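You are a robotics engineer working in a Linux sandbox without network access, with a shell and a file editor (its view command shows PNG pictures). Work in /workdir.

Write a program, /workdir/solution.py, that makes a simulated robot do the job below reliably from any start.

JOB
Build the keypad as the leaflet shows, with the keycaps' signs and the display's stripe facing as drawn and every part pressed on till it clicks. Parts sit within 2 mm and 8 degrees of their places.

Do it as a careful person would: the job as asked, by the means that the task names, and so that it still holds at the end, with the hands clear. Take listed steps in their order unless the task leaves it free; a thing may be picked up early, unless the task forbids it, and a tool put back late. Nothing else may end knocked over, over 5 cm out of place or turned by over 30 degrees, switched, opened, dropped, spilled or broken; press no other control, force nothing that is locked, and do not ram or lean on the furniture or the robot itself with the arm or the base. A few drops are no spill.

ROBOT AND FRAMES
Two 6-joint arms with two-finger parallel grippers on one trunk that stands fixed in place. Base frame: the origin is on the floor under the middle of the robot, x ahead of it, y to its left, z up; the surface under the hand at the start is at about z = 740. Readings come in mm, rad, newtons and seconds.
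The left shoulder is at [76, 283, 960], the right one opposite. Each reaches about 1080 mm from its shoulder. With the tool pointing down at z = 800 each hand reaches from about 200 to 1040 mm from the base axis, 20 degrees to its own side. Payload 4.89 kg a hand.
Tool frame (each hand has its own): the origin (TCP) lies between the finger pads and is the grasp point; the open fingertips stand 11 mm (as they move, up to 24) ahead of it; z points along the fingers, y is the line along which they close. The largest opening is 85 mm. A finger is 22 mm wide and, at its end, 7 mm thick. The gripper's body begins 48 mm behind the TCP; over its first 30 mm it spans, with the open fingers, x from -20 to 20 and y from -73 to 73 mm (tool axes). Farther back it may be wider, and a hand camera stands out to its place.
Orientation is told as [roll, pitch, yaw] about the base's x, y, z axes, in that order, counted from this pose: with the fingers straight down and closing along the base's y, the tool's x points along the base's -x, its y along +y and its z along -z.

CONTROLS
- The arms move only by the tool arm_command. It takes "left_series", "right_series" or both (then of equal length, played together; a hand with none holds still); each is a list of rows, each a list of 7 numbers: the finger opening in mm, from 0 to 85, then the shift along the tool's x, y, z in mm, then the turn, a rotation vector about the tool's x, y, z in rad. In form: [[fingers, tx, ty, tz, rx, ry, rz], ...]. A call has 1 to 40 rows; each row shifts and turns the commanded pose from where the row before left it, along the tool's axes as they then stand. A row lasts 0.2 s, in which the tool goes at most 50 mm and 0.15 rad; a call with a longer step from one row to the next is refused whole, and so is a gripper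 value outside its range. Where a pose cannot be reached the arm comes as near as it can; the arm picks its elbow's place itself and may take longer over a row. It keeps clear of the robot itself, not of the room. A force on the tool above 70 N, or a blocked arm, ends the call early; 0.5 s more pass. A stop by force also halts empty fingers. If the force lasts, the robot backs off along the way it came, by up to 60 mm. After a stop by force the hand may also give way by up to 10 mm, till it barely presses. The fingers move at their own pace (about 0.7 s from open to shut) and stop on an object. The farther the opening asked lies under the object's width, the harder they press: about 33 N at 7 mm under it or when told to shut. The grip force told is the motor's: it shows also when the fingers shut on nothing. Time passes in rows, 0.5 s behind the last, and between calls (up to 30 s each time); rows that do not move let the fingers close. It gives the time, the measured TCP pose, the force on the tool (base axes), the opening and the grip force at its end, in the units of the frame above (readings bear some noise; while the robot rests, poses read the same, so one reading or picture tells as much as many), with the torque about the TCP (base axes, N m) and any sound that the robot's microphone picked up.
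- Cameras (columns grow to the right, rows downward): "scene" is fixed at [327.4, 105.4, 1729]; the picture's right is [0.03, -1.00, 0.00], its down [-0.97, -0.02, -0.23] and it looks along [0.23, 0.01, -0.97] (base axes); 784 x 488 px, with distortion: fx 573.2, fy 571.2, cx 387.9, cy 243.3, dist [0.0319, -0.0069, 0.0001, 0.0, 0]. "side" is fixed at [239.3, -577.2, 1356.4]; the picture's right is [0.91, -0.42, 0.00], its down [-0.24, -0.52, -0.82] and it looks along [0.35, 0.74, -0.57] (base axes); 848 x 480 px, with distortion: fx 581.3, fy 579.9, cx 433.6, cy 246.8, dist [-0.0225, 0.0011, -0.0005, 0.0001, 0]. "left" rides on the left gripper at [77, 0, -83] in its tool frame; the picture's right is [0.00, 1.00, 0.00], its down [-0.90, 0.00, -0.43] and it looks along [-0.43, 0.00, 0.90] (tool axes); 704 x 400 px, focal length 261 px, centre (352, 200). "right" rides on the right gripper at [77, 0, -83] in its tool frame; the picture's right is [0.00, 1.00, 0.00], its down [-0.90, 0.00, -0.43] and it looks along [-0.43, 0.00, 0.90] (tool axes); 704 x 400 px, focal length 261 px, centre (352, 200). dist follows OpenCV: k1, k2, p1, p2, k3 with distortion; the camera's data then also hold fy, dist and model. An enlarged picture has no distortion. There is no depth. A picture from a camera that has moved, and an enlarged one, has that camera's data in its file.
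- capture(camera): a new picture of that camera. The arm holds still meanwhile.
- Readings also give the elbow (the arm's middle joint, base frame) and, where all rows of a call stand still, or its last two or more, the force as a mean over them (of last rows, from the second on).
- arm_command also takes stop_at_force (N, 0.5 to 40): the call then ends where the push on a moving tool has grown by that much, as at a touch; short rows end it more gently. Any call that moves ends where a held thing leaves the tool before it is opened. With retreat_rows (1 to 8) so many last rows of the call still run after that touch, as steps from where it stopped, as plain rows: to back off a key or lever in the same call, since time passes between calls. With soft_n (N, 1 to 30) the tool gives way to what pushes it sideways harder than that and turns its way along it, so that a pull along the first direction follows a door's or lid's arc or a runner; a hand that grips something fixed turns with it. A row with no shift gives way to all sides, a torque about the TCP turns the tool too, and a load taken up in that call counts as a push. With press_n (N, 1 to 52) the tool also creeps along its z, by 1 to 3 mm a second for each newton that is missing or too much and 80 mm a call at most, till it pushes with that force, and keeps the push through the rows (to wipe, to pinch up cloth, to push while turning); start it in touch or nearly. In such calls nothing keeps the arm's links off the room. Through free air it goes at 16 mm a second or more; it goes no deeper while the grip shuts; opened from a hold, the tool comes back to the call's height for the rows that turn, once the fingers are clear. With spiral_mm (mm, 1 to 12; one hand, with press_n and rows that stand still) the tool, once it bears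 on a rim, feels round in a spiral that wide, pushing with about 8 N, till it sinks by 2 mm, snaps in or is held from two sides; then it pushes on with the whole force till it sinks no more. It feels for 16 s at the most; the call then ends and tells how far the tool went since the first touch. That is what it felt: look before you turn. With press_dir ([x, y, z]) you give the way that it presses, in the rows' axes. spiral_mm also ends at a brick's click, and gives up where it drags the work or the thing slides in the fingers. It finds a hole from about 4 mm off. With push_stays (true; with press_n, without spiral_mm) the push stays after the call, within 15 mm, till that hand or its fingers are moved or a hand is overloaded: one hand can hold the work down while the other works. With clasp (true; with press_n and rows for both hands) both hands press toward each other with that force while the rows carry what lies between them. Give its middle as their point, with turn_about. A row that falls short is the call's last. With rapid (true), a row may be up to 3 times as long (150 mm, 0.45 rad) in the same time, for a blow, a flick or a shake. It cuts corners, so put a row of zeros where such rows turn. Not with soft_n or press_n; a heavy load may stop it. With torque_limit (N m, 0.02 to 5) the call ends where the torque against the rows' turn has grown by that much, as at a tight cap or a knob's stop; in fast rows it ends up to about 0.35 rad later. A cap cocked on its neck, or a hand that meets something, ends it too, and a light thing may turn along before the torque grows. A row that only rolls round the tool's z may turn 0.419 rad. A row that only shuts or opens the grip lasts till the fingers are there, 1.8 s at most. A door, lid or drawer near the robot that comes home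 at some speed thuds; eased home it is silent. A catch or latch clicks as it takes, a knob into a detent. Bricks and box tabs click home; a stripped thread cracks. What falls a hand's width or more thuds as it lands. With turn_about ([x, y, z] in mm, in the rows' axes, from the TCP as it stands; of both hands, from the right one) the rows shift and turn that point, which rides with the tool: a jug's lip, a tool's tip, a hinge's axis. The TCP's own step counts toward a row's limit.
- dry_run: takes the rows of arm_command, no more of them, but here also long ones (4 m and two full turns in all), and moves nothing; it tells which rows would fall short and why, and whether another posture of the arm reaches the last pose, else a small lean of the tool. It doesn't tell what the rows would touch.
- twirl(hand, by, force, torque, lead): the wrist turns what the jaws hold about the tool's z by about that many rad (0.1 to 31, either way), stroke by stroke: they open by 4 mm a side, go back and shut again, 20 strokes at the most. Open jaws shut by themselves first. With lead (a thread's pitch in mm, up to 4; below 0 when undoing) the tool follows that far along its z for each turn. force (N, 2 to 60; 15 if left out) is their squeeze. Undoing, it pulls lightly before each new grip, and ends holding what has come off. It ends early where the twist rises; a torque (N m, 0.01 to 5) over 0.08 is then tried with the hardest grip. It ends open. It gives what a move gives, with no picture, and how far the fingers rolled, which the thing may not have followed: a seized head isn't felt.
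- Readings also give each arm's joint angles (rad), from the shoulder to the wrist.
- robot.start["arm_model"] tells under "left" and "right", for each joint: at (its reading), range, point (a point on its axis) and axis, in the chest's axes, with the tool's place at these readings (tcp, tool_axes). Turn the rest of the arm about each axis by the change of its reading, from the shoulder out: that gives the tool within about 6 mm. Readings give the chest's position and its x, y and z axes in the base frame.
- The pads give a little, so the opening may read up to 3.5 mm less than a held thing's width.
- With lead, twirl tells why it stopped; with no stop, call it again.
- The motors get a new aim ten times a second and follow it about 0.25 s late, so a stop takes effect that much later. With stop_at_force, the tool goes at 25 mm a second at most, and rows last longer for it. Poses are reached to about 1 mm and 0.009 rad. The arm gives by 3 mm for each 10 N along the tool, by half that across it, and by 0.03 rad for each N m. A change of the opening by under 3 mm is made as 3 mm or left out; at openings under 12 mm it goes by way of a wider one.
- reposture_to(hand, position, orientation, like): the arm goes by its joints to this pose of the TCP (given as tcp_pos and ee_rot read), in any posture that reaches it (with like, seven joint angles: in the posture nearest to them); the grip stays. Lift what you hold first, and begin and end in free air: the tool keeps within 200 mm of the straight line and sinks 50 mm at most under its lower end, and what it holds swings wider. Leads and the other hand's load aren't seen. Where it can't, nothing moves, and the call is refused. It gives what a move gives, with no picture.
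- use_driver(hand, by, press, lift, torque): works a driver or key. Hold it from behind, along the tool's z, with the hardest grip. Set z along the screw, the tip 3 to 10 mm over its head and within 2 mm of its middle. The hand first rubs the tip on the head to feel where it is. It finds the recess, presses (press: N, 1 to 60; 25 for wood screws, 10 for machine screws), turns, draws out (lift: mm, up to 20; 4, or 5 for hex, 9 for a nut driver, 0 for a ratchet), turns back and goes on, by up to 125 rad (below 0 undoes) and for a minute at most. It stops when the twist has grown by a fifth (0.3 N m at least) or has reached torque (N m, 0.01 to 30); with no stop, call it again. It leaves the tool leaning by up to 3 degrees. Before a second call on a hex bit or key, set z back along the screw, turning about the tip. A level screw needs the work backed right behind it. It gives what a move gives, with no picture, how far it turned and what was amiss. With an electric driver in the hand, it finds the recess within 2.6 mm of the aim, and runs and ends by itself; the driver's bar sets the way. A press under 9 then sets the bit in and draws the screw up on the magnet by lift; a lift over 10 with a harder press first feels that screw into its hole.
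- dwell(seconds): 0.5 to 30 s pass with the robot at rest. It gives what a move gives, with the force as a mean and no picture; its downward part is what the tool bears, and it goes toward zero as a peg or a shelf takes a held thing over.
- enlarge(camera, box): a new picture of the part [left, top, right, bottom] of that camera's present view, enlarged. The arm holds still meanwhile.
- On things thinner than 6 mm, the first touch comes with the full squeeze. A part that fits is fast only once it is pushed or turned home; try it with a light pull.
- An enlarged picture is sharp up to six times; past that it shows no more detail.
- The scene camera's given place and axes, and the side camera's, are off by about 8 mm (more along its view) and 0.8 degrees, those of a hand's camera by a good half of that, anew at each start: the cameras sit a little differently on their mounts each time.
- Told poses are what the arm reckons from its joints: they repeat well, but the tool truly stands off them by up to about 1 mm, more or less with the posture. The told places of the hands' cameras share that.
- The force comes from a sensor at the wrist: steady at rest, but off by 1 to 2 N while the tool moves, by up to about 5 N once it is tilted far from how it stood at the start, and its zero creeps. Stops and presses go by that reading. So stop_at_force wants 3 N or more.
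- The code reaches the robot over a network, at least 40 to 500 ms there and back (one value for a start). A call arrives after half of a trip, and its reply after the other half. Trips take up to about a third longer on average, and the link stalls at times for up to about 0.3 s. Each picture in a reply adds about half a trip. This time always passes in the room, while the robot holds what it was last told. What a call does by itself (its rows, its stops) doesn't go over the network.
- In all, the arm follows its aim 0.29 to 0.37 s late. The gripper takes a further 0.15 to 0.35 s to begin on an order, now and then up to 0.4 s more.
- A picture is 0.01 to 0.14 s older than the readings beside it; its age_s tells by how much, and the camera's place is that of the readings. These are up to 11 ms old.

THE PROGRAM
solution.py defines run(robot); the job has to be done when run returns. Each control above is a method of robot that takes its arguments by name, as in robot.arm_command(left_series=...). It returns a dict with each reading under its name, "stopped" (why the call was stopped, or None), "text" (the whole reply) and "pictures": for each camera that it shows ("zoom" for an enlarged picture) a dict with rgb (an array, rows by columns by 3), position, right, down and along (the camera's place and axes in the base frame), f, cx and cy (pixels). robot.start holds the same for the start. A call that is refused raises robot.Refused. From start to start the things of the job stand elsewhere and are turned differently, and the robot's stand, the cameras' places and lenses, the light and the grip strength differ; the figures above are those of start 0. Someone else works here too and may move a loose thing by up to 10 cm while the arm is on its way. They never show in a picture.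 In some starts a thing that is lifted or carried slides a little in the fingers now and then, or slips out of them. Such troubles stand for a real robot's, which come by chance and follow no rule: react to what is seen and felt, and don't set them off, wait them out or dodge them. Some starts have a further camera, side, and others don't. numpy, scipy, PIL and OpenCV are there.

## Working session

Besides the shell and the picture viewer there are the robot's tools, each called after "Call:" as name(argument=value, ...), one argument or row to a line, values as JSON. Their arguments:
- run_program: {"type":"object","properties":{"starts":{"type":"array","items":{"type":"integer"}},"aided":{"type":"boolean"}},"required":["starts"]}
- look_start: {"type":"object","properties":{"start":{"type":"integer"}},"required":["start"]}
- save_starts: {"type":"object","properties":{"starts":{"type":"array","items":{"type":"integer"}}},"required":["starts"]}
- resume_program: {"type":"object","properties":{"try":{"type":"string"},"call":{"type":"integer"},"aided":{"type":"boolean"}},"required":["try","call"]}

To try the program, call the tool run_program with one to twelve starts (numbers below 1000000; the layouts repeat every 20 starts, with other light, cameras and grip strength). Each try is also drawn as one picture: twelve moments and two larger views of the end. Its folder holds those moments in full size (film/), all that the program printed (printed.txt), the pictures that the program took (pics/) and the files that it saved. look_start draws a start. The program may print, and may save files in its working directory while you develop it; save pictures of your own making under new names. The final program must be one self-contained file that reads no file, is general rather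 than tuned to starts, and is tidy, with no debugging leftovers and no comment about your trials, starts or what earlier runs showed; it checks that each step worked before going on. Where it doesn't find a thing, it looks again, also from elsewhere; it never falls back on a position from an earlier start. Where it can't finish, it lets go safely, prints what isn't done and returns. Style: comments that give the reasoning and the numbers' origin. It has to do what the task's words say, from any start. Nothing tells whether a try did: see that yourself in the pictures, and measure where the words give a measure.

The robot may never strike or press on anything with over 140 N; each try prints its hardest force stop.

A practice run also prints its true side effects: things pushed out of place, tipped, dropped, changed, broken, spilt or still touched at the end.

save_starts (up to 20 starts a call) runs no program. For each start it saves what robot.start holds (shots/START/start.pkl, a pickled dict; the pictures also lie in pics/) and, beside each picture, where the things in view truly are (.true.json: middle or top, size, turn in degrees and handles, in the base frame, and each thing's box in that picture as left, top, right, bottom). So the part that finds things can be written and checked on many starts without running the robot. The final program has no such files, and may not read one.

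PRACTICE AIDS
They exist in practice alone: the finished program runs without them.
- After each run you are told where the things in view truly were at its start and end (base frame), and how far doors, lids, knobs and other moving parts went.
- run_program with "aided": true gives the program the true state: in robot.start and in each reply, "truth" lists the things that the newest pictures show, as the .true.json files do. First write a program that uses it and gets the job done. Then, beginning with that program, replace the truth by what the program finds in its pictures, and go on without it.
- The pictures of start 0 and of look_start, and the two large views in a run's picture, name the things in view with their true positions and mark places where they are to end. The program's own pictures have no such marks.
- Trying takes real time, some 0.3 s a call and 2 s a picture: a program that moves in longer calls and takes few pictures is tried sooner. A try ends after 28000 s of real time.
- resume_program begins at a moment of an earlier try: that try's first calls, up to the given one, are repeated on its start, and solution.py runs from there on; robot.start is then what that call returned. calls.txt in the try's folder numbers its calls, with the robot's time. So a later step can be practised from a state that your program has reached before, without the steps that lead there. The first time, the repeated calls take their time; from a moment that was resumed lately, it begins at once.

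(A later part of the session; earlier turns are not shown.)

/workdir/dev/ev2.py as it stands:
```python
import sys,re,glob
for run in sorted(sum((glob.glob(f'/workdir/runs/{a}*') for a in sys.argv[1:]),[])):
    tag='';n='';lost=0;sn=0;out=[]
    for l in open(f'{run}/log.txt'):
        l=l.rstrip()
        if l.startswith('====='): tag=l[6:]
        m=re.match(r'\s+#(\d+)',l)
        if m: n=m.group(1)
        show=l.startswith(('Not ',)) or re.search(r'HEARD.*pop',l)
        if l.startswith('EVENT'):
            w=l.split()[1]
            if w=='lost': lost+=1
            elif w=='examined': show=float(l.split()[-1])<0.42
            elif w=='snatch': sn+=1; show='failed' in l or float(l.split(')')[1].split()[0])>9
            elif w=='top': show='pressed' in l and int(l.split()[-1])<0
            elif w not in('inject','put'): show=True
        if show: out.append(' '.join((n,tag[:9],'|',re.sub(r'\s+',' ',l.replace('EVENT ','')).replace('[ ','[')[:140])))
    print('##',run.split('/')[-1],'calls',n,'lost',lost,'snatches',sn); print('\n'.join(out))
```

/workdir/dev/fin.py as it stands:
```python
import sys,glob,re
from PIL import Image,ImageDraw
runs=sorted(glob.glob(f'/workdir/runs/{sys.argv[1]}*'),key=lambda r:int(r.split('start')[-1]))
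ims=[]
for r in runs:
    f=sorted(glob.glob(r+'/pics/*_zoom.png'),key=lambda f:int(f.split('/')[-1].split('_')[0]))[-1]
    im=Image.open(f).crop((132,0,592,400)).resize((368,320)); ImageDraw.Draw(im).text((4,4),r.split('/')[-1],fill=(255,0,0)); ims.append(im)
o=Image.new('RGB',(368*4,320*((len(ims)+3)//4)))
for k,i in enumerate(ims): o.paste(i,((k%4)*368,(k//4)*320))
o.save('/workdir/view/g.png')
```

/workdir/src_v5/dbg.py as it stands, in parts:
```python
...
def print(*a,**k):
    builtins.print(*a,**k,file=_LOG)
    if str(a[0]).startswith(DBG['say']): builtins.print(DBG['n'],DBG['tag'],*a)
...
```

View /workdir/view/g.png

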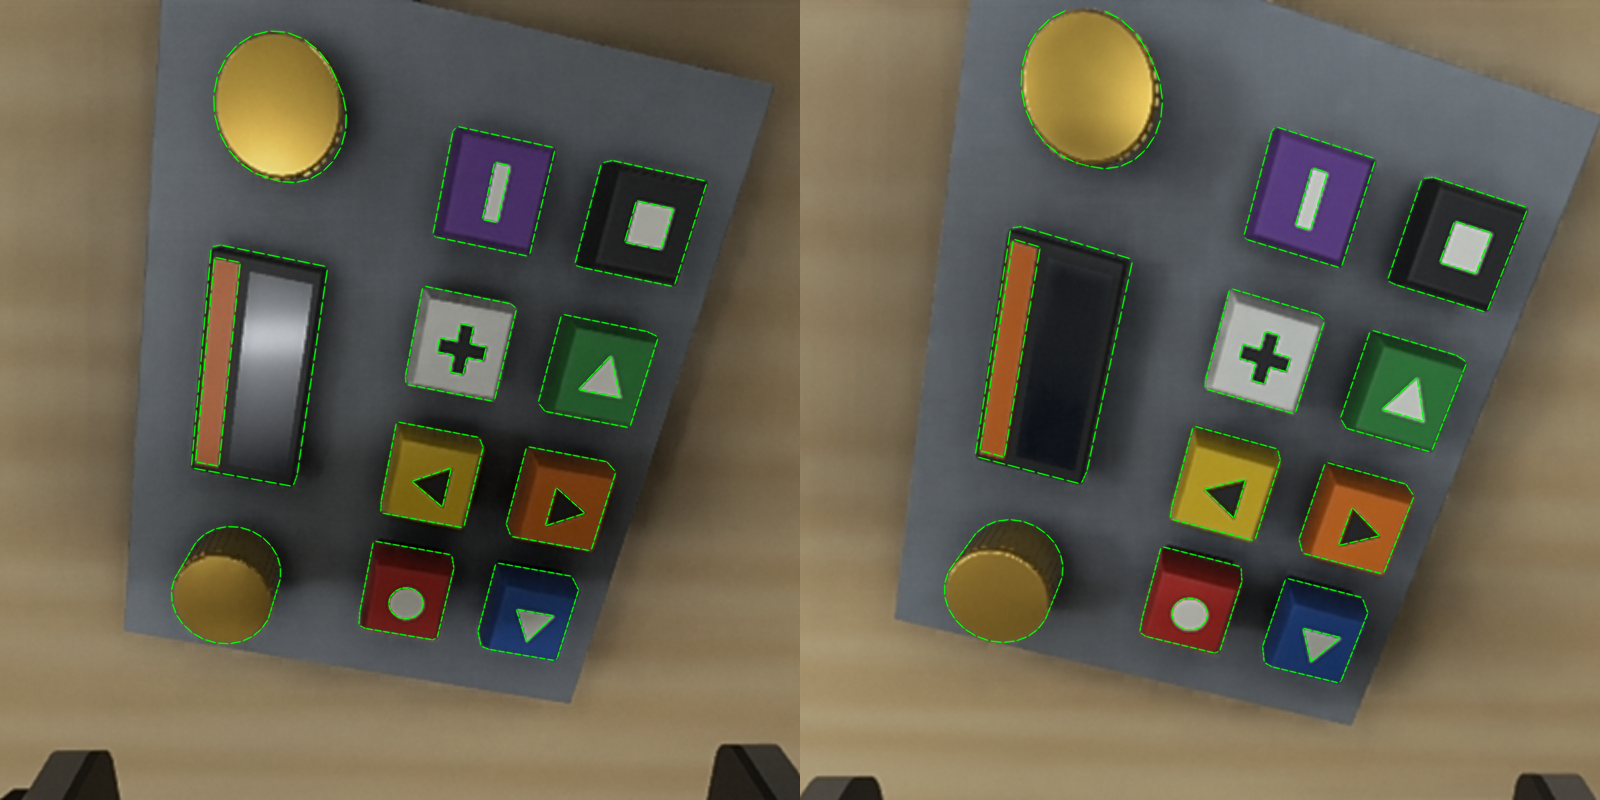

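Call:
run_program(
  starts=[110,111,112,113,114,115,116,117,118,119,127,128],
)

```text
start 110: the program ran to its end; ended at 684 s after 521 calls; force stops 0; side effects: none; picture: runs/032_start110/film.png
truly, at the start (base frame, mm): keypad case middle [544.0, -89.0, 756.0], turned -92.0 degrees; key switch middle [703.0, -49.0, 748.0], turned -111.0 degrees; key switch middle [441.0, 231.0, 748.0], turned -20.0 degrees; key switch middle [555.0, 67.0, 748.0], turned 164.0 degrees; key switch middle [514.0, -201.0, 748.0], turned -27.0 degrees; key switch middle [454.0, -47.0, 748.0], turned 112.0 degrees; key switch middle [694.0, 124.0, 748.0], turned 48.0 degrees; key switch middle [493.0, 120.0, 748.0], turned 176.0 degrees; key switch middle [446.0, -189.0, 748.0], turned 87.0 degrees; red keycap middle [537.0, -374.0, 745.0], turned 13.0 degrees; yellow keycap middle [451.0, -94.0, 745.0], turned 138.0 degrees; white keycap middle [484.0, -338.0, 745.0], turned -13.0 degrees; purple keycap middle [642.0, -169.0, 745.0], turned 39.0 degrees; blue keycap middle [637.0, -22.0, 745.0], turned 92.0 degrees; orange keycap middle [436.0, -404.0, 745.0], turned 46.0 degrees; green keycap middle [505.0, 21.0, 745.0], turned 19.0 degrees
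truly, at the end (base frame, mm): keypad case middle [544.0, -90.0, 756.0], turned -92.0 degrees; key switch middle [534.0, -130.0, 763.0], turned -3.0 degrees; key switch middle [506.0, -129.0, 763.0], turned -93.0 degrees; key switch middle [509.0, -48.0, 763.0], turned 88.0 degrees; key switch middle [537.0, -49.0, 763.0], turned 88.0 degrees; key switch middle [535.0, -103.0, 763.0], turned 177.0 degrees; key switch middle [507.0, -102.0, 763.0], turned -2.0 degrees; key switch middle [508.0, -75.0, 763.0], turned 88.0 degrees; key switch middle [536.0, -76.0, 763.0], turned 178.0 degrees; red keycap middle [537.0, -49.0, 771.0], turned 88.0 degrees; yellow keycap middle [536.0, -76.0, 771.0], turned -92.0 degrees; white keycap middle [535.0, -103.0, 771.0], turned 88.0 degrees; purple keycap middle [534.0, -130.0, 771.0], turned 88.0 degrees; blue keycap middle [509.0, -48.0, 771.0], turned -92.0 degrees; orange keycap middle [508.0, -75.0, 771.0], turned -93.0 degrees; green keycap middle [507.0, -102.0, 771.0], turned -91.0 degrees
519 right knob The keypad is built.

start 111: the program ran to its end; ended at 566 s after 489 calls; force stops 0; side effects: none; picture: runs/032_start111/film.png
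truly, at the start (base frame, mm): keypad case middle [550.0, -7.0, 756.0], turned -89.0 degrees; key switch middle [423.0, 183.0, 748.0], turned -60.0 degrees; key switch middle [650.0, 222.0, 748.0], turned 102.0 degrees; key switch middle [516.0, 294.0, 748.0], turned -83.0 degrees; key switch middle [664.0, -155.0, 748.0], turned -91.0 degrees; key switch middle [713.0, 223.0, 748.0], turned 78.0 degrees; key switch middle [688.0, 14.0, 748.0], turned 104.0 degrees; key switch middle [601.0, 131.0, 748.0], turned 26.0 degrees; key switch middle [545.0, 118.0, 748.0], turned 39.0 degrees; red keycap middle [708.0, -59.0, 745.0], turned -42.0 degrees; yellow keycap middle [403.0, -58.0, 745.0], turned -40.0 degrees; white keycap middle [560.0, -123.0, 745.0], turned 166.0 degrees; purple keycap middle [424.0, -18.0, 745.0], turned -52.0 degrees; blue keycap middle [521.0, -389.0, 745.0], turned 158.0 degrees; orange keycap middle [676.0, -105.0, 745.0], turned 7.0 degrees; green keycap middle [502.0, -201.0, 745.0], turned 26.0 degrees
truly, at the end (base frame, mm): keypad case middle [550.0, -7.0, 756.0], turned -89.0 degrees; key switch middle [514.0, 6.0, 763.0], turned 1.0 degrees; key switch middle [514.0, -48.0, 763.0], turned -180.0 degrees; key switch middle [542.0, 6.0, 763.0], turned 2.0 degrees; key switch middle [514.0, -21.0, 763.0], turned 0.0 degrees; key switch middle [541.0, 33.0, 763.0], turned -179.0 degrees; key switch middle [542.0, -48.0, 763.0], turned -89.0 degrees; key switch middle [542.0, -21.0, 763.0], turned 0.0 degrees; red keycap middle [541.0, 33.0, 771.0], turned 0.0 degrees; yellow keycap middle [542.0, 6.0, 771.0], turned -89.0 degrees; white keycap middle [542.0, -21.0, 771.0], turned -90.0 degrees; purple keycap middle [542.0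, -48.0, 771.0], turned 91.0 degrees; blue keycap middle [513.0, 33.0, 771.0], turned -89.0 degrees; orange keycap middle [514.0, 6.0, 771.0], turned -90.0 degrees; green keycap middle [514.0, -21.0, 771.0], turned -89.0 degrees; black keycap middle [514.0, -48.0, 771.0], turned -179.0 degrees
487 right knob The keypad is built.

start 112: the program ran to its end; ended at 978 s after 671 calls; force stops 0; side effects: none; picture: runs/032_start112/film.png
truly, at the start (base frame, mm): keypad case middle [656.0, -10.0, 756.0], turned -80.0 degrees; key switch middle [690.0, -128.0, 748.0], turned -42.0 degrees; key switch middle [675.0, 241.0, 748.0], turned 49.0 degrees; key switch middle [487.0, -1.0, 748.0], turned 161.0 degrees; key switch middle [776.0, 302.0, 748.0], turned 18.0 degrees; key switch middle [544.0, -15.0, 748.0], turned 132.0 degrees; key switch middle [630.0, 242.0, 748.0], turned -36.0 degrees; key switch middle [527.0, 262.0, 748.0], turned 159.0 degrees; key switch middle [484.0, 87.0, 748.0], turned -168.0 degrees; red keycap middle [771.0, -128.0, 745.0], turned -175.0 degrees; yellow keycap middle [500.0, -73.0, 745.0], turned 121.0 degrees; white keycap middle [772.0, 135.0, 745.0], turned 158.0 degrees; purple keycap middle [604.0, -151.0, 745.0], turned 99.0 degrees; blue keycap middle [842.0, -283.0, 745.0], turned -10.0 degrees; orange keycap middle [687.0, -402.0, 745.0], turned -151.0 degrees; green keycap middle [703.0, -321.0, 745.0], turned -158.0 degrees
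truly, at the end (base frame, mm): keypad case middle [655.0, -10.0, 756.0], turned -80.0 degrees; key switch middle [645.0, 2.0, 763.0], turned 9.0 degrees; key switch middle [613.0, 24.0, 763.0], turned 10.0 degrees; key switch middle [650.0, -25.0, 763.0], turned -170.0 degrees; key switch middle [627.0, -56.0, 763.0], turned -80.0 degrees; key switch middle [641.0, 28.0, 763.0], turned -171.0 degrees; key switch middle [618.0, -3.0, 763.0], turned -81.0 degrees; key switch middle [622.0, -30.0, 763.0], turned 99.0 degrees; key switch middle [654.0, -52.0, 763.0], turned 100.0 degrees; red keycap middle [641.0, 28.0, 771.0], turned -80.0 degrees; yellow keycap middle [645.0, 2.0, 771.0], turned -81.0 degrees; white keycap middle [650.0, -25.0, 771.0], turned 9.0 degrees; purple keycap middle [654.0, -52.0, 771.0], turned 100.0 degrees; blue keycap middle [613.0, 24.0, 771.0], turned -81.0 degrees; orange keycap middle [618.0, -3.0, 771.0], turned -80.0 degrees; green keycap middle [622.0, -30.0, 771.0], turned -80.0 degrees
669 right knob The keypad is built.

start 113: the program ran to its end; ended at 660 s after 508 calls; force stops 0; side effects: none; picture: runs/032_start113/film.png
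truly, at the start (base frame, mm): keypad case middle [595.0, 90.0, 756.0], turned -85.0 degrees; key switch middle [356.0, 73.0, 748.0], turned 75.0 degrees; key switch middle [413.0, 100.0, 748.0], turned 2.0 degrees; key switch middle [533.0, 347.0, 748.0], turned -178.0 degrees; key switch middle [688.0, -78.0, 748.0], turned 141.0 degrees; key switch middle [575.0, 416.0, 748.0], turned -130.0 degrees; key switch middle [450.0, 165.0, 748.0], turned 19.0 degrees; key switch middle [643.0, -66.0, 748.0], turned 159.0 degrees; key switch middle [655.0, 244.0, 748.0], turned 70.0 degrees; red keycap middle [540.0, -51.0, 745.0], turned -90.0 degrees; yellow keycap middle [684.0, -121.0, 745.0], turned 165.0 degrees; white keycap middle [499.0, 196.0, 745.0], turned -116.0 degrees; purple keycap middle [635.0, -256.0, 745.0], turned 76.0 degrees; blue keycap middle [505.0, 63.0, 745.0], turned 155.0 degrees; orange keycap middle [445.0, -94.0, 745.0], turned 42.0 degrees; green keycap middle [551.0, -215.0, 745.0], turned -27.0 degrees
truly, at the end (base frame, mm): keypad case middle [594.0, 90.0, 756.0], turned -85.0 degrees; key switch middle [557.0, 100.0, 763.0], turned 6.0 degrees; key switch middle [555.0, 127.0, 763.0], turned -85.0 degrees; key switch middle [560.0, 73.0, 763.0], turned 95.0 degrees; key switch middle [585.0, 102.0, 763.0], turned -177.0 degrees; key switch middle [562.0, 46.0, 763.0], turned 96.0 degrees; key switch middle [588.0, 75.0, 763.0], turned -86.0 degrees; key switch middle [583.0, 129.0, 763.0], turned -86.0 degrees; key switch middle [590.0, 49.0, 763.0], turned 5.0 degrees; red keycap middle [583.0, 129.0, 771.0], turned -175.0 degrees; yellow keycap middle [585.0, 102.0, 771.0], turned -85.0 degrees; white keycap middle [588.0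, 75.0, 771.0], turned -175.0 degrees; purple keycap middle [590.0, 49.0, 771.0], turned 94.0 degrees; blue keycap middle [555.0, 127.0, 771.0], turned -85.0 degrees; orange keycap middle [557.0, 100.0, 771.0], turned -86.0 degrees; green keycap middle [560.0, 73.0, 771.0], turned -85.0 degrees
506 right knob The keypad is built.

start 114: the program ran to its end; ended at 649 s after 507 calls; force stops 0; side effects: none; picture: runs/032_start114/film.png
truly, at the start (base frame, mm): keypad case middle [582.0, 58.0, 756.0], turned 115.0 degrees; key switch middle [730.0, 5.0, 748.0], turned 40.0 degrees; key switch middle [523.0, 249.0, 748.0], turned -15.0 degrees; key switch middle [657.0, 226.0, 748.0], turned 97.0 degrees; key switch middle [472.0, 65.0, 748.0], turned 105.0 degrees; key switch middle [748.0, 53.0, 748.0], turned -81.0 degrees; key switch middle [581.0, -85.0, 748.0], turned 145.0 degrees; key switch middle [516.0, 185.0, 748.0], turned 158.0 degrees; key switch middle [580.0, 296.0, 748.0], turned -144.0 degrees; red keycap middle [557.0, -123.0, 745.0], turned 166.0 degrees; yellow keycap middle [718.0, -190.0, 745.0], turned 113.0 degrees; white keycap middle [731.0, 142.0, 745.0], turned 16.0 degrees; purple keycap middle [586.0, -268.0, 745.0], turned -56.0 degrees; blue keycap middle [539.0, -179.0, 745.0], turned 157.0 degrees; orange keycap middle [626.0, 181.0, 745.0], turned -83.0 degrees; green keycap middle [470.0, 152.0, 745.0], turned -179.0 degrees
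truly, at the end (base frame, mm): keypad case middle [582.0, 58.0, 756.0], turned 115.0 degrees; key switch middle [595.0, 49.0, 763.0], turned 115.0 degrees; key switch middle [609.0, 85.0, 763.0], turned -65.0 degrees; key switch middle [620.0, 60.0, 763.0], turned 24.0 degrees; key switch middle [572.0, 98.0, 763.0], turned 25.0 degrees; key switch middle [583.0, 73.0, 763.0], turned 25.0 degrees; key switch middle [606.0, 24.0, 763.0], turned -155.0 degrees; key switch middle [631.0, 36.0, 763.0], turned 115.0 degrees; key switch middle [598.0, 110.0, 763.0], turned 114.0 degrees; red keycap middle [606.0, 24.0, 771.0], turned -66.0 degrees; yellow keycap middle [595.0, 49.0, 771.0], turned 115.0 degrees; white keycap middle [583.0, 73.0, 771.0], turned -65.0 degrees; purple keycap middle [572.0, 98.0, 771.0], turned 114.0 degrees; blue keycap middle [631.0, 36.0, 771.0], turned 115.0 degrees; orange keycap middle [620.0, 60.0, 771.0], turned 115.0 degrees; green keycap middle [609.0, 85.0, 771.0], turned 115.0 degrees
505 right knob The keypad is built.

start 115: the program ran to its end; ended at 620 s after 507 calls; force stops 0; side effects: none; picture: runs/032_start115/film.png
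truly, at the start (base frame, mm): keypad case middle [670.0, -27.0, 756.0], turned 74.0 degrees; key switch middle [652.0, 204.0, 748.0], turned 79.0 degrees; key switch middle [558.0, 370.0, 748.0], turned -163.0 degrees; key switch middle [532.0, 68.0, 748.0], turned -122.0 degrees; key switch middle [704.0, 255.0, 748.0], turned 91.0 degrees; key switch middle [641.0, 168.0, 748.0], turned 81.0 degrees; key switch middle [578.0, 122.0, 748.0], turned -158.0 degrees; key switch middle [773.0, 292.0, 748.0], turned 59.0 degrees; key switch middle [491.0, 270.0, 748.0], turned -79.0 degrees; red keycap middle [458.0, 37.0, 745.0], turned -42.0 degrees; yellow keycap middle [662.0, -325.0, 745.0], turned -156.0 degrees; white keycap middle [501.0, -92.0, 745.0], turned -32.0 degrees; purple keycap middle [424.0, -59.0, 745.0], turned -175.0 degrees; blue keycap middle [460.0, -16.0, 745.0], turned -92.0 degrees; orange keycap middle [550.0, -226.0, 745.0], turned 61.0 degrees; green keycap middle [485.0, 134.0, 745.0], turned -178.0 degrees
truly, at the end (base frame, mm): keypad case middle [670.0, -27.0, 756.0], turned 74.0 degrees; key switch middle [688.0, 10.0, 763.0], turned -16.0 degrees; key switch middle [715.0, 2.0, 763.0], turned 74.0 degrees; key switch middle [666.0, -68.0, 763.0], turned 164.0 degrees; key switch middle [693.0, -76.0, 763.0], turned -16.0 degrees; key switch middle [681.0, -16.0, 763.0], turned -16.0 degrees; key switch middle [673.0, -42.0, 763.0], turned 73.0 degrees; key switch middle [700.0, -50.0, 763.0], turned -16.0 degrees; key switch middle [708.0, -24.0, 763.0], turned 164.0 degrees; red keycap middle [666.0, -68.0, 771.0], turned -106.0 degrees; yellow keycap middle [673.0, -42.0, 771.0], turned 74.0 degrees; white keycap middle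 [681.0, -16.0, 771.0], turned -16.0 degrees; purple keycap middle [688.0, 10.0, 771.0], turned -106.0 degrees; blue keycap middle [693.0, -76.0, 771.0], turned 74.0 degrees; orange keycap middle [700.0, -50.0, 771.0], turned 74.0 degrees; green keycap middle [708.0, -24.0, 771.0], turned 74.0 degrees
505 right knob The keypad is built.

start 116: the program ran to its end; ended at 594 s after 501 calls; force stops 0; side effects: none; picture: runs/032_start116/film.png
truly, at the start (base frame, mm): keypad case middle [441.0, 100.0, 756.0], turned 105.0 degrees; key switch middle [548.0, 84.0, 748.0], turned -24.0 degrees; key switch middle [659.0, 165.0, 748.0], turned -20.0 degrees; key switch middle [352.0, -40.0, 748.0], turned 95.0 degrees; key switch middle [431.0, -96.0, 748.0], turned 131.0 degrees; key switch middle [549.0, 31.0, 748.0], turned -167.0 degrees; key switch middle [520.0, 278.0, 748.0], turned -71.0 degrees; key switch middle [419.0, 231.0, 748.0], turned 17.0 degrees; key switch middle [620.0, 146.0, 748.0], turned -5.0 degrees; red keycap middle [484.0, -135.0, 745.0], turned 84.0 degrees; yellow keycap middle [575.0, -115.0, 745.0], turned 146.0 degrees; white keycap middle [681.0, 20.0, 745.0], turned 130.0 degrees; purple keycap middle [603.0, 21.0, 745.0], turned -57.0 degrees; blue keycap middle [475.0, -349.0, 745.0], turned 93.0 degrees; orange keycap middle [694.0, -128.0, 745.0], turned 115.0 degrees; green keycap middle [588.0, -352.0, 745.0], turned 67.0 degrees
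truly, at the end (base frame, mm): keypad case middle [440.0, 99.0, 756.0], turned 105.0 degrees; key switch middle [438.0, 140.0, 763.0], turned -76.0 degrees; key switch middle [465.0, 147.0, 763.0], turned -75.0 degrees; key switch middle [452.0, 88.0, 763.0], turned -166.0 degrees; key switch middle [445.0, 114.0, 763.0], turned -165.0 degrees; key switch middle [458.0, 62.0, 763.0], turned -75.0 degrees; key switch middle [472.0, 121.0, 763.0], turned -165.0 degrees; key switch middle [486.0, 69.0, 763.0], turned -75.0 degrees; key switch middle [479.0, 95.0, 763.0], turned -75.0 degrees; red keycap middle [458.0, 62.0, 771.0], turned -165.0 degrees; yellow keycap middle [452.0, 88.0, 771.0], turned 106.0 degrees; white keycap middle [445.0, 114.0, 771.0], turned -165.0 degrees; purple keycap middle [438.0, 140.0, 771.0], turned 105.0 degrees; blue keycap middle [486.0, 69.0, 771.0], turned 105.0 degrees; orange keycap middle [479.0, 95.0, 771.0], turned 105.0 degrees; green keycap middle [472.0, 121.0, 771.0], turned 105.0 degrees
499 right knob The keypad is built.

start 117: the program ran to its end; ended at 878 s after 591 calls; force stops 0; side effects: none; picture: runs/032_start117/film.png
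truly, at the start (base frame, mm): keypad case middle [457.0, 156.0, 756.0], turned 78.0 degrees; key switch middle [573.0, 278.0, 748.0], turned -141.0 degrees; key switch middle [656.0, 194.0, 748.0], turned 133.0 degrees; key switch middle [707.0, 50.0, 748.0], turned -101.0 degrees; key switch middle [353.0, 6.0, 748.0], turned 54.0 degrees; key switch middle [593.0, 209.0, 748.0], turned -36.0 degrees; key switch middle [533.0, 285.0, 748.0], turned -39.0 degrees; key switch middle [613.0, -15.0, 748.0], turned 175.0 degrees; key switch middle [693.0, 121.0, 748.0], turned 155.0 degrees; red keycap middle [411.0, -230.0, 745.0], turned 107.0 degrees; yellow keycap middle [563.0, -390.0, 745.0], turned -97.0 degrees; white keycap middle [617.0, -165.0, 745.0], turned -120.0 degrees; purple keycap middle [408.0, -128.0, 745.0], turned 59.0 degrees; blue keycap middle [604.0, -74.0, 745.0], turned -41.0 degrees; orange keycap middle [556.0, -237.0, 745.0], turned -44.0 degrees; green keycap middle [495.0, -295.0, 745.0], turned 85.0 degrees
truly, at the end (base frame, mm): keypad case middle [456.0, 156.0, 756.0], turned 78.0 degrees; key switch middle [473.0, 194.0, 763.0], turned 78.0 degrees; key switch middle [489.0, 135.0, 763.0], turned 78.0 degrees; key switch middle [500.0, 188.0, 763.0], turned 168.0 degrees; key switch middle [456.0, 114.0, 763.0], turned 79.0 degrees; key switch middle [461.0, 141.0, 763.0], turned -102.0 degrees; key switch middle [467.0, 167.0, 763.0], turned -102.0 degrees; key switch middle [483.0, 108.0, 763.0], turned 168.0 degrees; key switch middle [494.0, 161.0, 763.0], turned 78.0 degrees; red keycap middle [456.0, 114.0, 771.0], turned 168.0 degrees; yellow keycap middle [461.0, 141.0, 771.0], turned 78.0 degrees; white keycap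 middle [467.0, 167.0, 771.0], turned -103.0 degrees; purple keycap middle [473.0, 194.0, 771.0], turned 78.0 degrees; blue keycap middle [483.0, 108.0, 771.0], turned 78.0 degrees; orange keycap middle [489.0, 135.0, 771.0], turned 79.0 degrees; green keycap middle [494.0, 161.0, 771.0], turned 79.0 degrees
589 right knob The keypad is built.

start 118: the program ran to its end; ended at 744 s after 593 calls; force stops 0; side effects: none; picture: runs/032_start118/film.png
truly, at the start (base frame, mm): keypad case middle [612.0, -26.0, 756.0], turned -89.0 degrees; key switch middle [518.0, 167.0, 748.0], turned 17.0 degrees; key switch middle [528.0, 98.0, 748.0], turned -120.0 degrees; key switch middle [623.0, 197.0, 748.0], turned -169.0 degrees; key switch middle [567.0, 174.0, 748.0], turned 18.0 degrees; key switch middle [572.0, 94.0, 748.0], turned -118.0 degrees; key switch middle [448.0, 38.0, 748.0], turned -83.0 degrees; key switch middle [566.0, -191.0, 748.0], turned 125.0 degrees; key switch middle [483.0, -74.0, 748.0], turned -31.0 degrees; red keycap middle [519.0, -135.0, 745.0], turned -60.0 degrees; yellow keycap middle [611.0, -329.0, 745.0], turned -172.0 degrees; white keycap middle [618.0, -285.0, 745.0], turned -160.0 degrees; purple keycap middle [730.0, -66.0, 745.0], turned 80.0 degrees; blue keycap middle [450.0, -32.0, 745.0], turned 136.0 degrees; orange keycap middle [737.0, -378.0, 745.0], turned -74.0 degrees; green keycap middle [482.0, -332.0, 745.0], turned 96.0 degrees
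truly, at the end (base frame, mm): keypad case middle [609.0, -27.0, 756.0], turned -88.0 degrees; key switch middle [572.0, -14.0, 763.0], turned -88.0 degrees; key switch middle [572.0, 13.0, 763.0], turned -178.0 degrees; key switch middle [573.0, -41.0, 763.0], turned 91.0 degrees; key switch middle [574.0, -68.0, 763.0], turned -178.0 degrees; key switch middle [602.0, -67.0, 763.0], turned -179.0 degrees; key switch middle [601.0, -40.0, 763.0], turned 2.0 degrees; key switch middle [600.0, -13.0, 763.0], turned -178.0 degrees; key switch middle [600.0, 14.0, 763.0], turned 2.0 degrees; red keycap middle [600.0, 14.0, 771.0], turned 2.0 degrees; yellow keycap middle [600.0, -13.0, 771.0], turned -88.0 degrees; white keycap middle [601.0, -40.0, 771.0], turned -87.0 degrees; purple keycap middle [602.0, -67.0, 771.0], turned 92.0 degrees; blue keycap middle [572.0, 13.0, 771.0], turned -88.0 degrees; orange keycap middle [572.0, -14.0, 771.0], turned -87.0 degrees; green keycap middle [573.0, -41.0, 771.0], turned -88.0 degrees
591 right knob The keypad is built.

start 119: the program ran to its end; ended at 934 s after 560 calls; force stops 0; side effects: none; picture: runs/032_start119/film.png
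truly, at the start (base frame, mm): keypad case middle [680.0, -17.0, 756.0], turned -87.0 degrees; key switch middle [766.0, 75.0, 748.0], turned 147.0 degrees; key switch middle [513.0, 75.0, 748.0], turned -5.0 degrees; key switch middle [598.0, 249.0, 748.0], turned 39.0 degrees; key switch middle [658.0, 302.0, 748.0], turned -126.0 degrees; key switch middle [523.0, -21.0, 748.0], turned 163.0 degrees; key switch middle [623.0, 118.0, 748.0], turned -132.0 degrees; key switch middle [447.0, 150.0, 748.0], turned 100.0 degrees; key switch middle [723.0, 218.0, 748.0], turned 128.0 degrees; red keycap middle [578.0, 5.0, 745.0], turned 125.0 degrees; yellow keycap middle [778.0, -115.0, 745.0], turned -65.0 degrees; white keycap middle [576.0, 116.0, 745.0], turned 55.0 degrees; purple keycap middle [494.0, 129.0, 745.0], turned -42.0 degrees; blue keycap middle [701.0, -198.0, 745.0], turned 9.0 degrees; orange keycap middle [626.0, -254.0, 745.0], turned -1.0 degrees; green keycap middle [557.0, 73.0, 745.0], turned 81.0 degrees
truly, at the end (base frame, mm): keypad case middle [680.0, -18.0, 756.0], turned -87.0 degrees; key switch middle [671.0, -5.0, 763.0], turned 93.0 degrees; key switch middle [674.0, -59.0, 763.0], turned -87.0 degrees; key switch middle [643.0, -6.0, 763.0], turned -86.0 degrees; key switch middle [646.0, -60.0, 763.0], turned -177.0 degrees; key switch middle [669.0, 22.0, 763.0], turned -178.0 degrees; key switch middle [672.0, -32.0, 763.0], turned -176.0 degrees; key switch middle [644.0, -33.0, 763.0], turned 3.0 degrees; key switch middle [641.0, 21.0, 763.0], turned 3.0 degrees; red keycap middle [669.0, 22.0, 771.0], turned 93.0 degrees; yellow keycap middle [671.0, -5.0, 771.0], turned -87.0 degrees; white keycap middle [672.0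, -32.0, 771.0], turned 94.0 degrees; purple keycap middle [674.0, -59.0, 771.0], turned -87.0 degrees; blue keycap middle [641.0, 21.0, 771.0], turned -87.0 degrees; orange keycap middle [643.0, -6.0, 771.0], turned -87.0 degrees; green keycap middle [644.0, -33.0, 771.0], turned -87.0 degrees
558 right knob The keypad is built.

start 127: the program ran to its end; ended at 1422 s after 792 calls; force stops 0; side effects: none; picture: runs/032_start127/film.png
truly, at the start (base frame, mm): keypad case middle [336.0, 172.0, 756.0], turned 168.0 degrees; key switch middle [594.0, 66.0, 748.0], turned -161.0 degrees; key switch middle [660.0, 325.0, 748.0], turned 34.0 degrees; key switch middle [644.0, 187.0, 748.0], turned -104.0 degrees; key switch middle [586.0, 186.0, 748.0], turned 132.0 degrees; key switch middle [599.0, 126.0, 748.0], turned 141.0 degrees; key switch middle [546.0, 272.0, 748.0], turned -121.0 degrees; key switch middle [677.0, 112.0, 748.0], turned 122.0 degrees; key switch middle [518.0, -176.0, 748.0], turned -86.0 degrees; red keycap middle [531.0, -301.0, 745.0], turned 14.0 degrees; yellow keycap middle [545.0, -74.0, 745.0], turned 75.0 degrees; white keycap middle [557.0, -139.0, 745.0], turned 67.0 degrees; purple keycap middle [639.0, -18.0, 745.0], turned 76.0 degrees; blue keycap middle [694.0, -71.0, 745.0], turned 58.0 degrees; orange keycap middle [627.0, -55.0, 745.0], turned 102.0 degrees; green keycap middle [706.0, -293.0, 745.0], turned 122.0 degrees
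truly, at the end (base frame, mm): keypad case middle [332.0, 172.0, 756.0], turned 168.0 degrees; key switch middle [379.0, 199.0, 763.0], turned 167.0 degrees; key switch middle [300.0, 216.0, 763.0], turned -13.0 degrees; key switch middle [353.0, 204.0, 763.0], turned -103.0 degrees; key switch middle [320.0, 183.0, 763.0], turned 168.0 degrees; key switch middle [294.0, 188.0, 763.0], turned 167.0 degrees; key switch middle [347.0, 177.0, 763.0], turned -103.0 degrees; key switch middle [326.0, 210.0, 763.0], turned 168.0 degrees; key switch middle [373.0, 171.0, 763.0], turned -102.0 degrees; red keycap middle [373.0, 171.0, 771.0], turned -12.0 degrees; yellow keycap middle [347.0, 177.0, 771.0], turned 168.0 degrees; white keycap middle [320.0, 183.0, 771.0], turned 78.0 degrees; purple keycap middle [294.0, 188.0, 771.0], turned -12.0 degrees; blue keycap middle [379.0, 199.0, 771.0], turned 168.0 degrees; orange keycap middle [353.0, 204.0, 771.0], turned 169.0 degrees; green keycap middle [326.0, 210.0, 771.0], turned 168.0 degrees
790 right knob The keypad is built.

start 128: the program ran to its end; ended at 1258 s after 698 calls; force stops 0; side effects: none; picture: runs/032_start128/film.png
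truly, at the start (base frame, mm): keypad case middle [710.0, -92.0, 756.0], turned 164.0 degrees; key switch middle [660.0, 78.0, 748.0], turned -75.0 degrees; key switch middle [756.0, 158.0, 748.0], turned 22.0 degrees; key switch middle [592.0, 30.0, 748.0], turned -86.0 degrees; key switch middle [616.0, -199.0, 748.0], turned 105.0 degrees; key switch middle [694.0, 39.0, 748.0], turned -100.0 degrees; key switch middle [615.0, 71.0, 748.0], turned 110.0 degrees; key switch middle [746.0, 64.0, 748.0], turned 150.0 degrees; key switch middle [733.0, 100.0, 748.0], turned -93.0 degrees; red keycap middle [727.0, -305.0, 745.0], turned -174.0 degrees; yellow keycap middle [698.0, -238.0, 745.0], turned -147.0 degrees; white keycap middle [659.0, -193.0, 745.0], turned 29.0 degrees; purple keycap middle [615.0, -241.0, 745.0], turned 177.0 degrees; blue keycap middle [552.0, -66.0, 745.0], turned -53.0 degrees; orange keycap middle [548.0, -111.0, 745.0], turned -16.0 degrees; green keycap middle [466.0, -296.0, 745.0], turned 15.0 degrees
truly, at the end (base frame, mm): keypad case middle [710.0, -92.0, 756.0], turned 165.0 degrees; key switch middle [673.0, -73.0, 763.0], turned -105.0 degrees; key switch middle [706.0, -53.0, 763.0], turned -15.0 degrees; key switch middle [699.0, -80.0, 763.0], turned -105.0 degrees; key switch middle [725.0, -88.0, 763.0], turned 165.0 degrees; key switch middle [751.0, -95.0, 763.0], turned -105.0 degrees; key switch middle [759.0, -68.0, 763.0], turned 75.0 degrees; key switch middle [680.0, -46.0, 763.0], turned 165.0 degrees; key switch middle [733.0, -61.0, 763.0], turned -105.0 degrees; red keycap middle [751.0, -95.0, 771.0], turned 165.0 degrees; yellow keycap middle [725.0, -88.0, 771.0], turned 165.0 degrees; white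 keycap middle [699.0, -80.0, 771.0], turned -15.0 degrees; purple keycap middle [673.0, -73.0, 771.0], turned 165.0 degrees; blue keycap middle [759.0, -68.0, 771.0], turned 165.0 degrees; orange keycap middle [733.0, -61.0, 771.0], turned 165.0 degrees; green keycap middle [706.0, -53.0, 771.0], turned 165.0 degrees
696 right knob The keypad is built.
```

```bash
cd /workdir && python3 dev/ev2.py 032_ | cut -c1-150; grep -c "^on rim" runs/032*/log.txt | cut -d: -f2 | tr '\n' ' '; python3 dev/fin.py 032_
```

```text
## 032_start110 calls 521 lost 0 snatches 0
36 switch 1 | take failed
519 right kno | final [0.92 1. 0.94 0.98 1. 0.98 0.81 0.87 0.93 0.85 0.85]
## 032_start111 calls 489 lost 0 snatches 0
487 right kno | final [0.94 1. 0.87 0.82 1. 1. 0.69 0.83 0.74 0.82 0.91]
## 032_start112 calls 671 lost 0 snatches 1
211 switch 8 | survey
235 switch 8 | examined [655.37 -10. 770.2 ] (649.9 -25.4 763.1 | -0.4 0.2 -80.5) 0.94 -0.26
264 switch 8 | examined [240. -128. 747.6] (226.9 -130.3 749.7 | -67.5 59.0 -122.0) 0.29 0.01
272 switch 8 | examined [244. -224. 747.6] (230.2 -216.4 749.7 | -114.8 23.4 42.8) 0.25 -0.08
321 switch 8 | examined [655.37 -10. 770.4 ] (645.2 1.8 762.2 | -0.0 -0.2 9.6) 0.95 -0.44
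367 switch 8 | take failed
669 right kno | final [1. 1. 0.85 0.89 1. 1. 0.85 0.89 1. 0.88 0.85]
## 032_start113 calls 508 lost 0 snatches 0
506 right kno | final [0.92 1. 0.96 0.97 1. 0.87 0.94 0.76 0.96 0.82 0.85]
## 032_start114 calls 507 lost 0 snatches 0
475 right kno | take failed
505 right kno | final [0.99 1. 0.98 0.85 1. 1. 0.98 0.89 0.84 0.71 0.5 ]
## 032_start115 calls 507 lost 0 snatches 0
86 switch 3 | take failed
505 right kno | final [1. 1. 0.93 0.98 1. 1. 0.89 0.98 0.81 0.79 0.79]
## 032_start116 calls 501 lost 0 snatches 0
275 yellow ke | survey
499 right kno | final [1. 1. 0.98 0.71 1. 0.95 1. 0.96 0.77 0.68 0.82]
## 032_start117 calls 591 lost 3 snatches 1
589 right kno | final [0.99 1. 0.94 0.98 1. 0.98 0.93 0.98 0.77 0.56 0.76]
## 032_start118 calls 593 lost 2 snatches 0
193 switch 6 | spiral (-0.6 0.3 2.8 | 0.4 0.0 -0.2)
194 switch 6 | not inside 3.2049092523919853
591 right kno | final [0.96 1. 1. 1. 1. 0.89 0.81 0.85 0.89 0.82 0.82]
## 032_start119 calls 560 lost 1 snatches 1
309 white key | take failed
558 right kno | final [0.95 1. 1. 1. 1. 0.87 0.87 0.8 0.81 0.79 0.82]
## 032_start127 calls 792 lost 4 snatches 0
59 switch 2 | take failed
217 switch 7 | spiral (-0.7 -0.2 5.0 | 0.0 -0.2 0.2)
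263 display | slid (0.1 0.0 -6.9 | -0.2 0.2 180.0) (0.1 0.4 -6.9 | -0.2 0.2 180.0) 0.6
294 display | slid (-0.6 0.0 -6.8 | -0.3 -0.1 -179.8) (-0.3 0.4 -6.8 | -0.3 -0.1 -179.8) 0.56
325 display | slid (-0.1 0.0 -6.7 | -0.1 -0.3 -179.5) (0.0 0.5 -6.7 | -0.1 -0.3 -179.5) 0.58
355 display | slid (0.3 0.0 -6.8 | -0.0 -0.3 -179.9) (0.3 0.2 -6.8 | -0.0 -0.3 -179.9) 0.6
385 display | slid (0.0 0.0 -6.9 | 0.1 -0.1 180.0) (0.0 0.2 -6.9 | 0.1 -0.1 180.0) 0.57
423 display | spiral (0.0 0.7 4.9 | -0.3 -0.3 -0.1)
468 yellow ke | slid (0.1 0.0 -5.6 | -0.1 0.3 90.0) (-0.6 -0.8 -5.6 | -0.1 0.3 90.0) 0.22
790 right kno | final [0.83 1. 1. 0.92 0.81 1. 1. 1. 1. 0.88 0.53]
## 032_start128 calls 698 lost 2 snatches 4
139 switch 4 | examined [675.87 -68.02 771.1 ] (699.7 -80.2 764.4 | 0.9 0.0 -14.6) 0.65 -0.3
484 blue keyc | snatch (660.7 -49.0 769.9 | -2.9 0.0 -79.7) 10.4 [0. 0. 8. 0.5 0. 0.44 2.51 -7.96 4.5 ]
696 right kno | final [0.83 0.98 1. 0.82 0.91 1. 1. 0.96 1. 0.91 0.59]
4 2 1 8 3 1 2 4 5 4 5 4 
```

View /workdir/view/g.png

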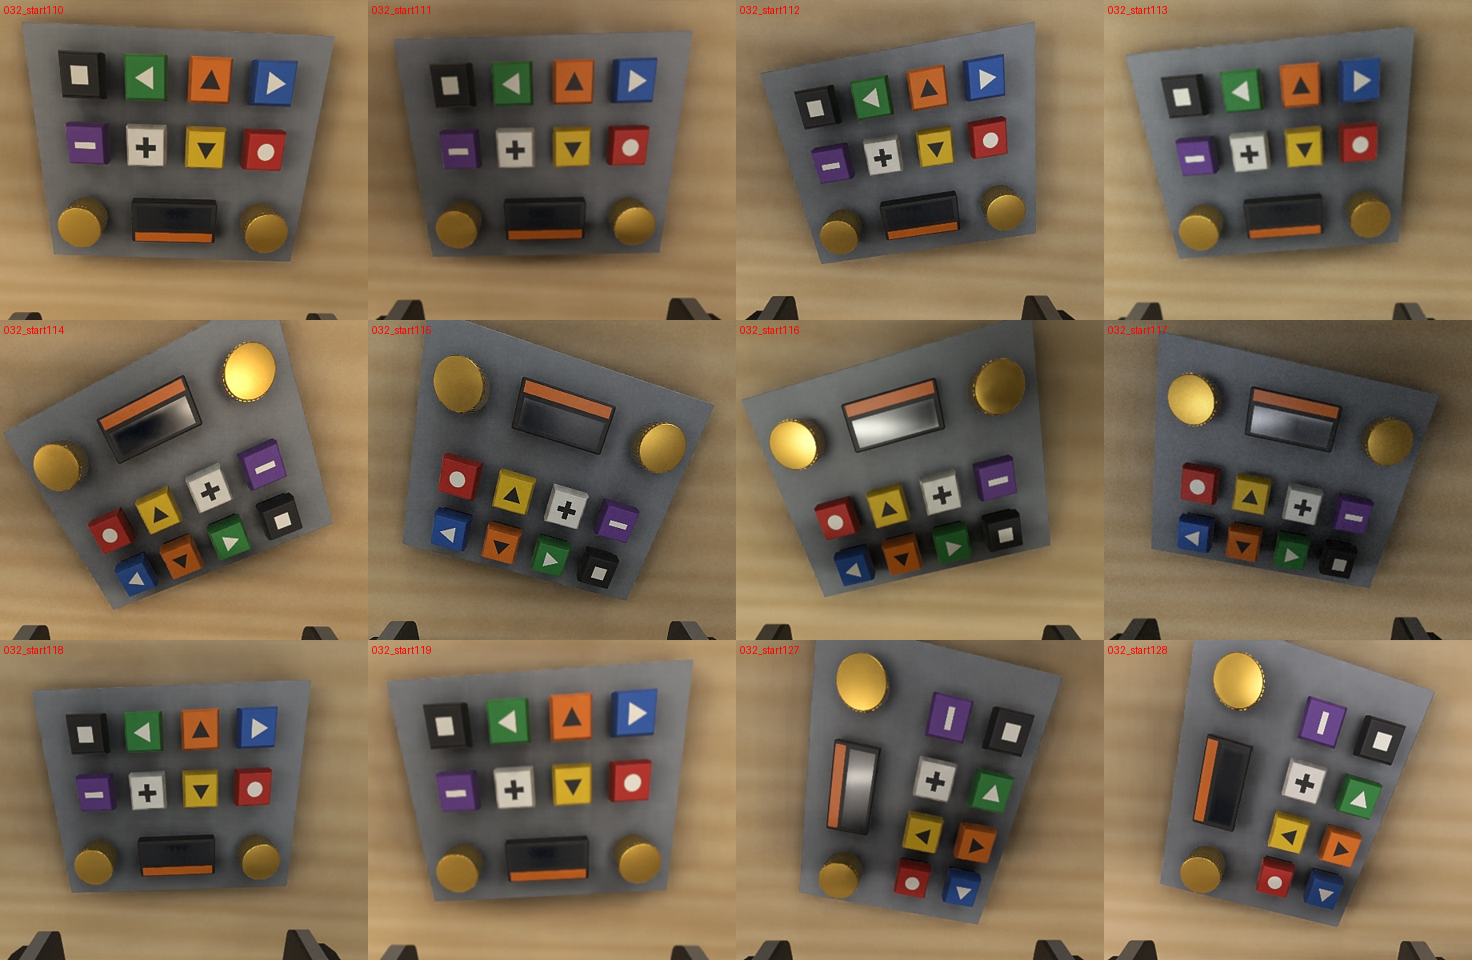

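```bash
cd /workdir && python3 - <<'E'
import glob,re,collections,numpy as np
Z=collections.defaultdict(list)
for f in sorted(glob.glob('/workdir/runs/02[2-9]*/log.txt')+glob.glob('/workdir/runs/03*/log.txt')):
    tag=''
    for l in open(f):
        if l.startswith('====='): tag=l[6:].strip() if 'cap' in l or 'disp' in l else l.split()[-1] if 'knob' in l else 'switch'
        if l.startswith(('held','first','second')):
            w=l.split(); Z[tag,w[0]].append(float(l.split(')')[-1].split()[0]))
for t in sorted({k[0] for k in Z}): print(t.ljust(14),*[f"{w} n={len(Z[t,w])} {np.sort(Z[t,w])[:5]} med {np.median(Z[t,w]):.2f} |" for w in('first','second','held')])
E
grep -n -E "#(18[4-9]|19[0-6]) " runs/032_start118/log.txt | cut -c1-230; grep -E "#26[23] view" runs/032_start127/log.txt
```

```text
black keycap   first n=42 [0.86 0.88 0.89 0.89 0.89] med 1.00 | second n=42 [0.89 0.91 0.93 0.93 0.93] med 1.00 | held n=30 [0.77 0.79 0.93 0.97 0.97] med 1.00 |
blue keycap    first n=44 [0.91 0.91 0.93 0.96 0.96] med 1.00 | second n=44 [1. 1. 1. 1. 1.] med 1.00 | held n=31 [0.86 0.91 1.   1.   1.  ] med 1.00 |
display        first n=47 [0.68 0.76 0.76 0.77 0.77] med 0.96 | second n=47 [0.   0.94 0.95 0.95 0.95] med 1.00 | held n=36 [0.56 0.57 0.58 0.6  0.6 ] med 0.93 |
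green keycap   first n=43 [0.86 0.88 0.89 0.89 0.89] med 1.00 | second n=43 [1. 1. 1. 1. 1.] med 1.00 | held n=32 [0.82 0.82 0.97 1.   1.  ] med 1.00 |
knob           first n=85 [0.82 0.85 0.85 0.88 0.88] med 0.94 | second n=85 [0.   0.88 0.88 0.88 0.88] med 1.00 | held n=63 [0.67 0.75 0.76 0.81 0.85] med 1.00 |
orange keycap  first n=44 [0.82 0.86 0.86 0.86 0.88] med 1.00 | second n=44 [1. 1. 1. 1. 1.] med 1.00 | held n=31 [0.14 0.79 1.   1.   1.  ] med 1.00 |
purple keycap  first n=42 [0.89 0.89 0.91 0.93 0.95] med 1.00 | second n=42 [0. 1. 1. 1. 1.] med 1.00 | held n=30 [0.77 0.77 1.   1.   1.  ] med 1.00 |
red keycap     first n=39 [0.88 0.88 0.9  0.9  0.92] med 1.00 | second n=39 [1. 1. 1. 1. 1.] med 1.00 | held n=30 [0.8  0.83 0.94 0.94 0.94] med 1.00 |
switch         first n=291 [0.   0.78 0.8  0.8  0.8 ] med 0.92 | second n=288 [0.   0.76 0.77 0.77 0.77] med 0.88 | held n=246 [0.7  0.72 0.73 0.73 0.74] med 0.87 |
white keycap   first n=44 [0.89 0.91 0.91 0.92 0.92] med 0.98 | second n=44 [0.   0.98 1.   1.   1.  ] med 1.00 | held n=30 [0.8  0.87 0.87 0.87 0.89] med 0.97 |
yellow keycap  first n=42 [0.86 0.86 0.86 0.86 0.88] med 0.99 | second n=42 [1. 1. 1. 1. 1.] med 1.00 | held n=31 [0.22 0.79 0.81 0.91 1.  ] med 1.00 |
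256:   #184 view 42
258:   #185 view 43
260:   #186 l 1 (575.4 -14.3 766.9 | 0.2 0.0 -88.6) gap 14.5 F [0.6 0.8 0.9] {'stop_at_force': 6}  
261:   #187 l 7 (575.5 -13.8 765.2 | 0.2 0.0 -88.6) gap 14.5 F [0.4 0.3 1. ] {'stop_at_force': 6} stopped in row 4 (left hand): the force on the tool changed by as much as was asked; the comman 
264:   #188 l 1 (575.4 -14.0 763.6 | 0.2 0.2 -88.6) gap 14.5 F [-0.3  4.1  2.8]   
265:   #189 l 1 (575.4 -14.1 762.8 | 0.2 0.0 -88.6) gap 14.5 F [0.3 1.3 3.9]   
266:   #190 l 1 (575.4 -14.1 762.7 | 0.2 0.0 -88.6) gap 14.5 F [-1.   2.1  8.2]   
267:   #191 l 1 (575.5 -14.1 762.7 | 0.2 -0.2 -88.6) gap 14.5 F [-1.8 -0.3 10.2]   
268:   #192 l 1 (575.4 -14.1 762.6 | 0.4 -0.3 -88.6) gap 14.5 F [-0.3 -0.2 13.8]   
269:   #193 l 1 (575.4 -14.1 762.8 | 0.3 0.0 -88.6) gap 14.5 F [0.7 3.3 1.8]   
271:   #194 l 3 (573.2 -13.8 763.2 | 1.1 -0.3 -88.8) gap 14.5 F [-3.7  1.   1.6] {'press_n': 10, 'spiral_mm': 2.5} stopped in row 3 (left hand): it sank and bears again, or is held from two sides; the commanded 
275:   #195 l 2 (574.4 -14.2 789.7 | 1.4 -0.4 -88.8) gap 14.5 F [0.2 0.5 0.9]   
276:   #196 l 9 (400.9 100.6 788.4 | 1.3 -0.2 -89.9) gap 14.5 F [0.2 0.2 1.4]   
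   #263 view 58
```

```bash
cd /workdir && awk '/===== switch 8/,/===== display/' runs/032_start112/log.txt | grep -v -E "^   (#|pose)|^case" | cut -c1-210; grep -m1 "^\[('" runs/032_start112/log.txt | cut -c1-700
```

```text
===== switch 8
EVENT survey
suspects []
EVENT examined [655.37 -10.   770.2 ] (649.9 -25.4 763.1 | -0.4 0.2 -80.5) 0.94 -0.26
suspects [(-0.86, array([260. , 148. , 747.6])), (-0.88, array([ 240. , -128. ,  747.6])), (-0.94, array([ 244. , -224. ,  747.6])), (-0.96, array([248. , 232. , 747.6])), (-1.24, array([244. , 444. , 747.6])),
EVENT examined [260.  148.  747.6] (235.7 146.7 762.3 | -178.1 -65.0 171.4) 0.07 0.44
EVENT examined [ 240.  -128.   747.6] (226.9 -130.3 749.7 | -67.5 59.0 -122.0) 0.29 0.01
EVENT examined [ 244.  -224.   747.6] (230.2 -216.4 749.7 | -114.8 23.4 42.8) 0.25 -0.08
EVENT examined [248.  232.  747.6] (229.3 220.8 767.1 | -169.1 -61.4 169.4) 0.05 0.45
EVENT examined [244.  444.  747.6] (207.0 457.9 748.3 | -161.2 -20.6 10.4) 0.0 1.02
EVENT examined [240.  -40.  747.6] (217.2 -6.9 752.9 | 148.1 -61.2 -159.3) 0.09 0.45
EVENT examined [264.  540.  747.6] (220.9 520.9 745.8 | -172.6 19.5 -37.3) 0.0 1.0
EVENT examined [240.  328.  747.6] (223.1 293.1 773.0 | 161.9 -27.5 117.7) 0.2 0.95
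EVENT examined [655.37 -10.   770.4 ] (645.2 1.8 762.2 | -0.0 -0.2 9.6) 0.95 -0.44
suspects [(0.48, array([772. , 132. , 747.8])), (0.43, array([780. ,  40. , 747.8])), (0.28, array([ 768. , -128. ,  747.8])), (0.22, array([ 636. , -276. ,  747.8])), (-0.21, array([776. , 300. , 747.8])), (-0
EVENT examined [772.  132.  747.8] (772.0 135.1 750.2 | 0.1 -3.7 67.5) 0.41 0.61
EVENT snatch (772.6 135.3 744.2 | 3.7 0.0 -22.5) 0.1 [ 0.    0.05  0.    0.5  -6.    0.9   3.15 -0.49 10.  ]
EVENT put down (640.0 140.0 739.8 | 0.0 -0.1 -90.0) 1.6 1.3
set at (639.9 141.4 743.1 | 0.2 0.0 0.1) 3.2383044777407517
suspects [(0.9, array([640. , 140. , 747.8]))]
EVENT examined [640.  140.  747.8] (640.3 141.3 750.0 | -6.8 3.1 -91.4) 0.47 0.61
wide [('white keycap', array([639.33, 142.06]))]
EVENT take failed
wide [('switch', array([774.88, 302.78]))]
first (775.5 302.0 739.8 | 0.0 0.0 17.5) 0.88 clear 173.7
second (775.7 302.0 739.8 | 0.0 0.0 17.7) 1.0
held (-0.2 0.0 -5.4 | 0.0 -0.4 -0.2) (-0.5 -0.1 -5.4 | 0.0 -0.4 -0.2) 0.84
touch (0.6 0.4 1.5 | -0.3 -0.4 0.3)
pressed (0.1 -0.2 0.5 | 0.1 -0.6 0.4) 0
===== display
[('black keycap', [635.0, -276.0]), ('blue keycap', [839.0, -285.0]), ('display', [776.0, 34.0]), ('green keycap', [700.0, -321.0]), ('knob', [594.0, -312.0]), ('knob', [834.0, -357.0]), ('orange keycap', [685.0, -402.0]), ('purple keycap', [603.0, -153.0]), ('red keycap', [769.0, -130.0]), ('switch', [484.0, 84.0]), ('switch', [488.0, -3.0]), ('switch', [528.0, 261.0]), ('switch', [544.0, -17.0]), ('switch', [631.0, 241.0]), ('switch', [676.0, 241.0]), ('switch', [689.0, -129.0]), ('white keycap', [771.0, 132.0]), ('white keycap', [777.0, 302.0]), ('yellow keycap', [499.0, -75.0])]
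```

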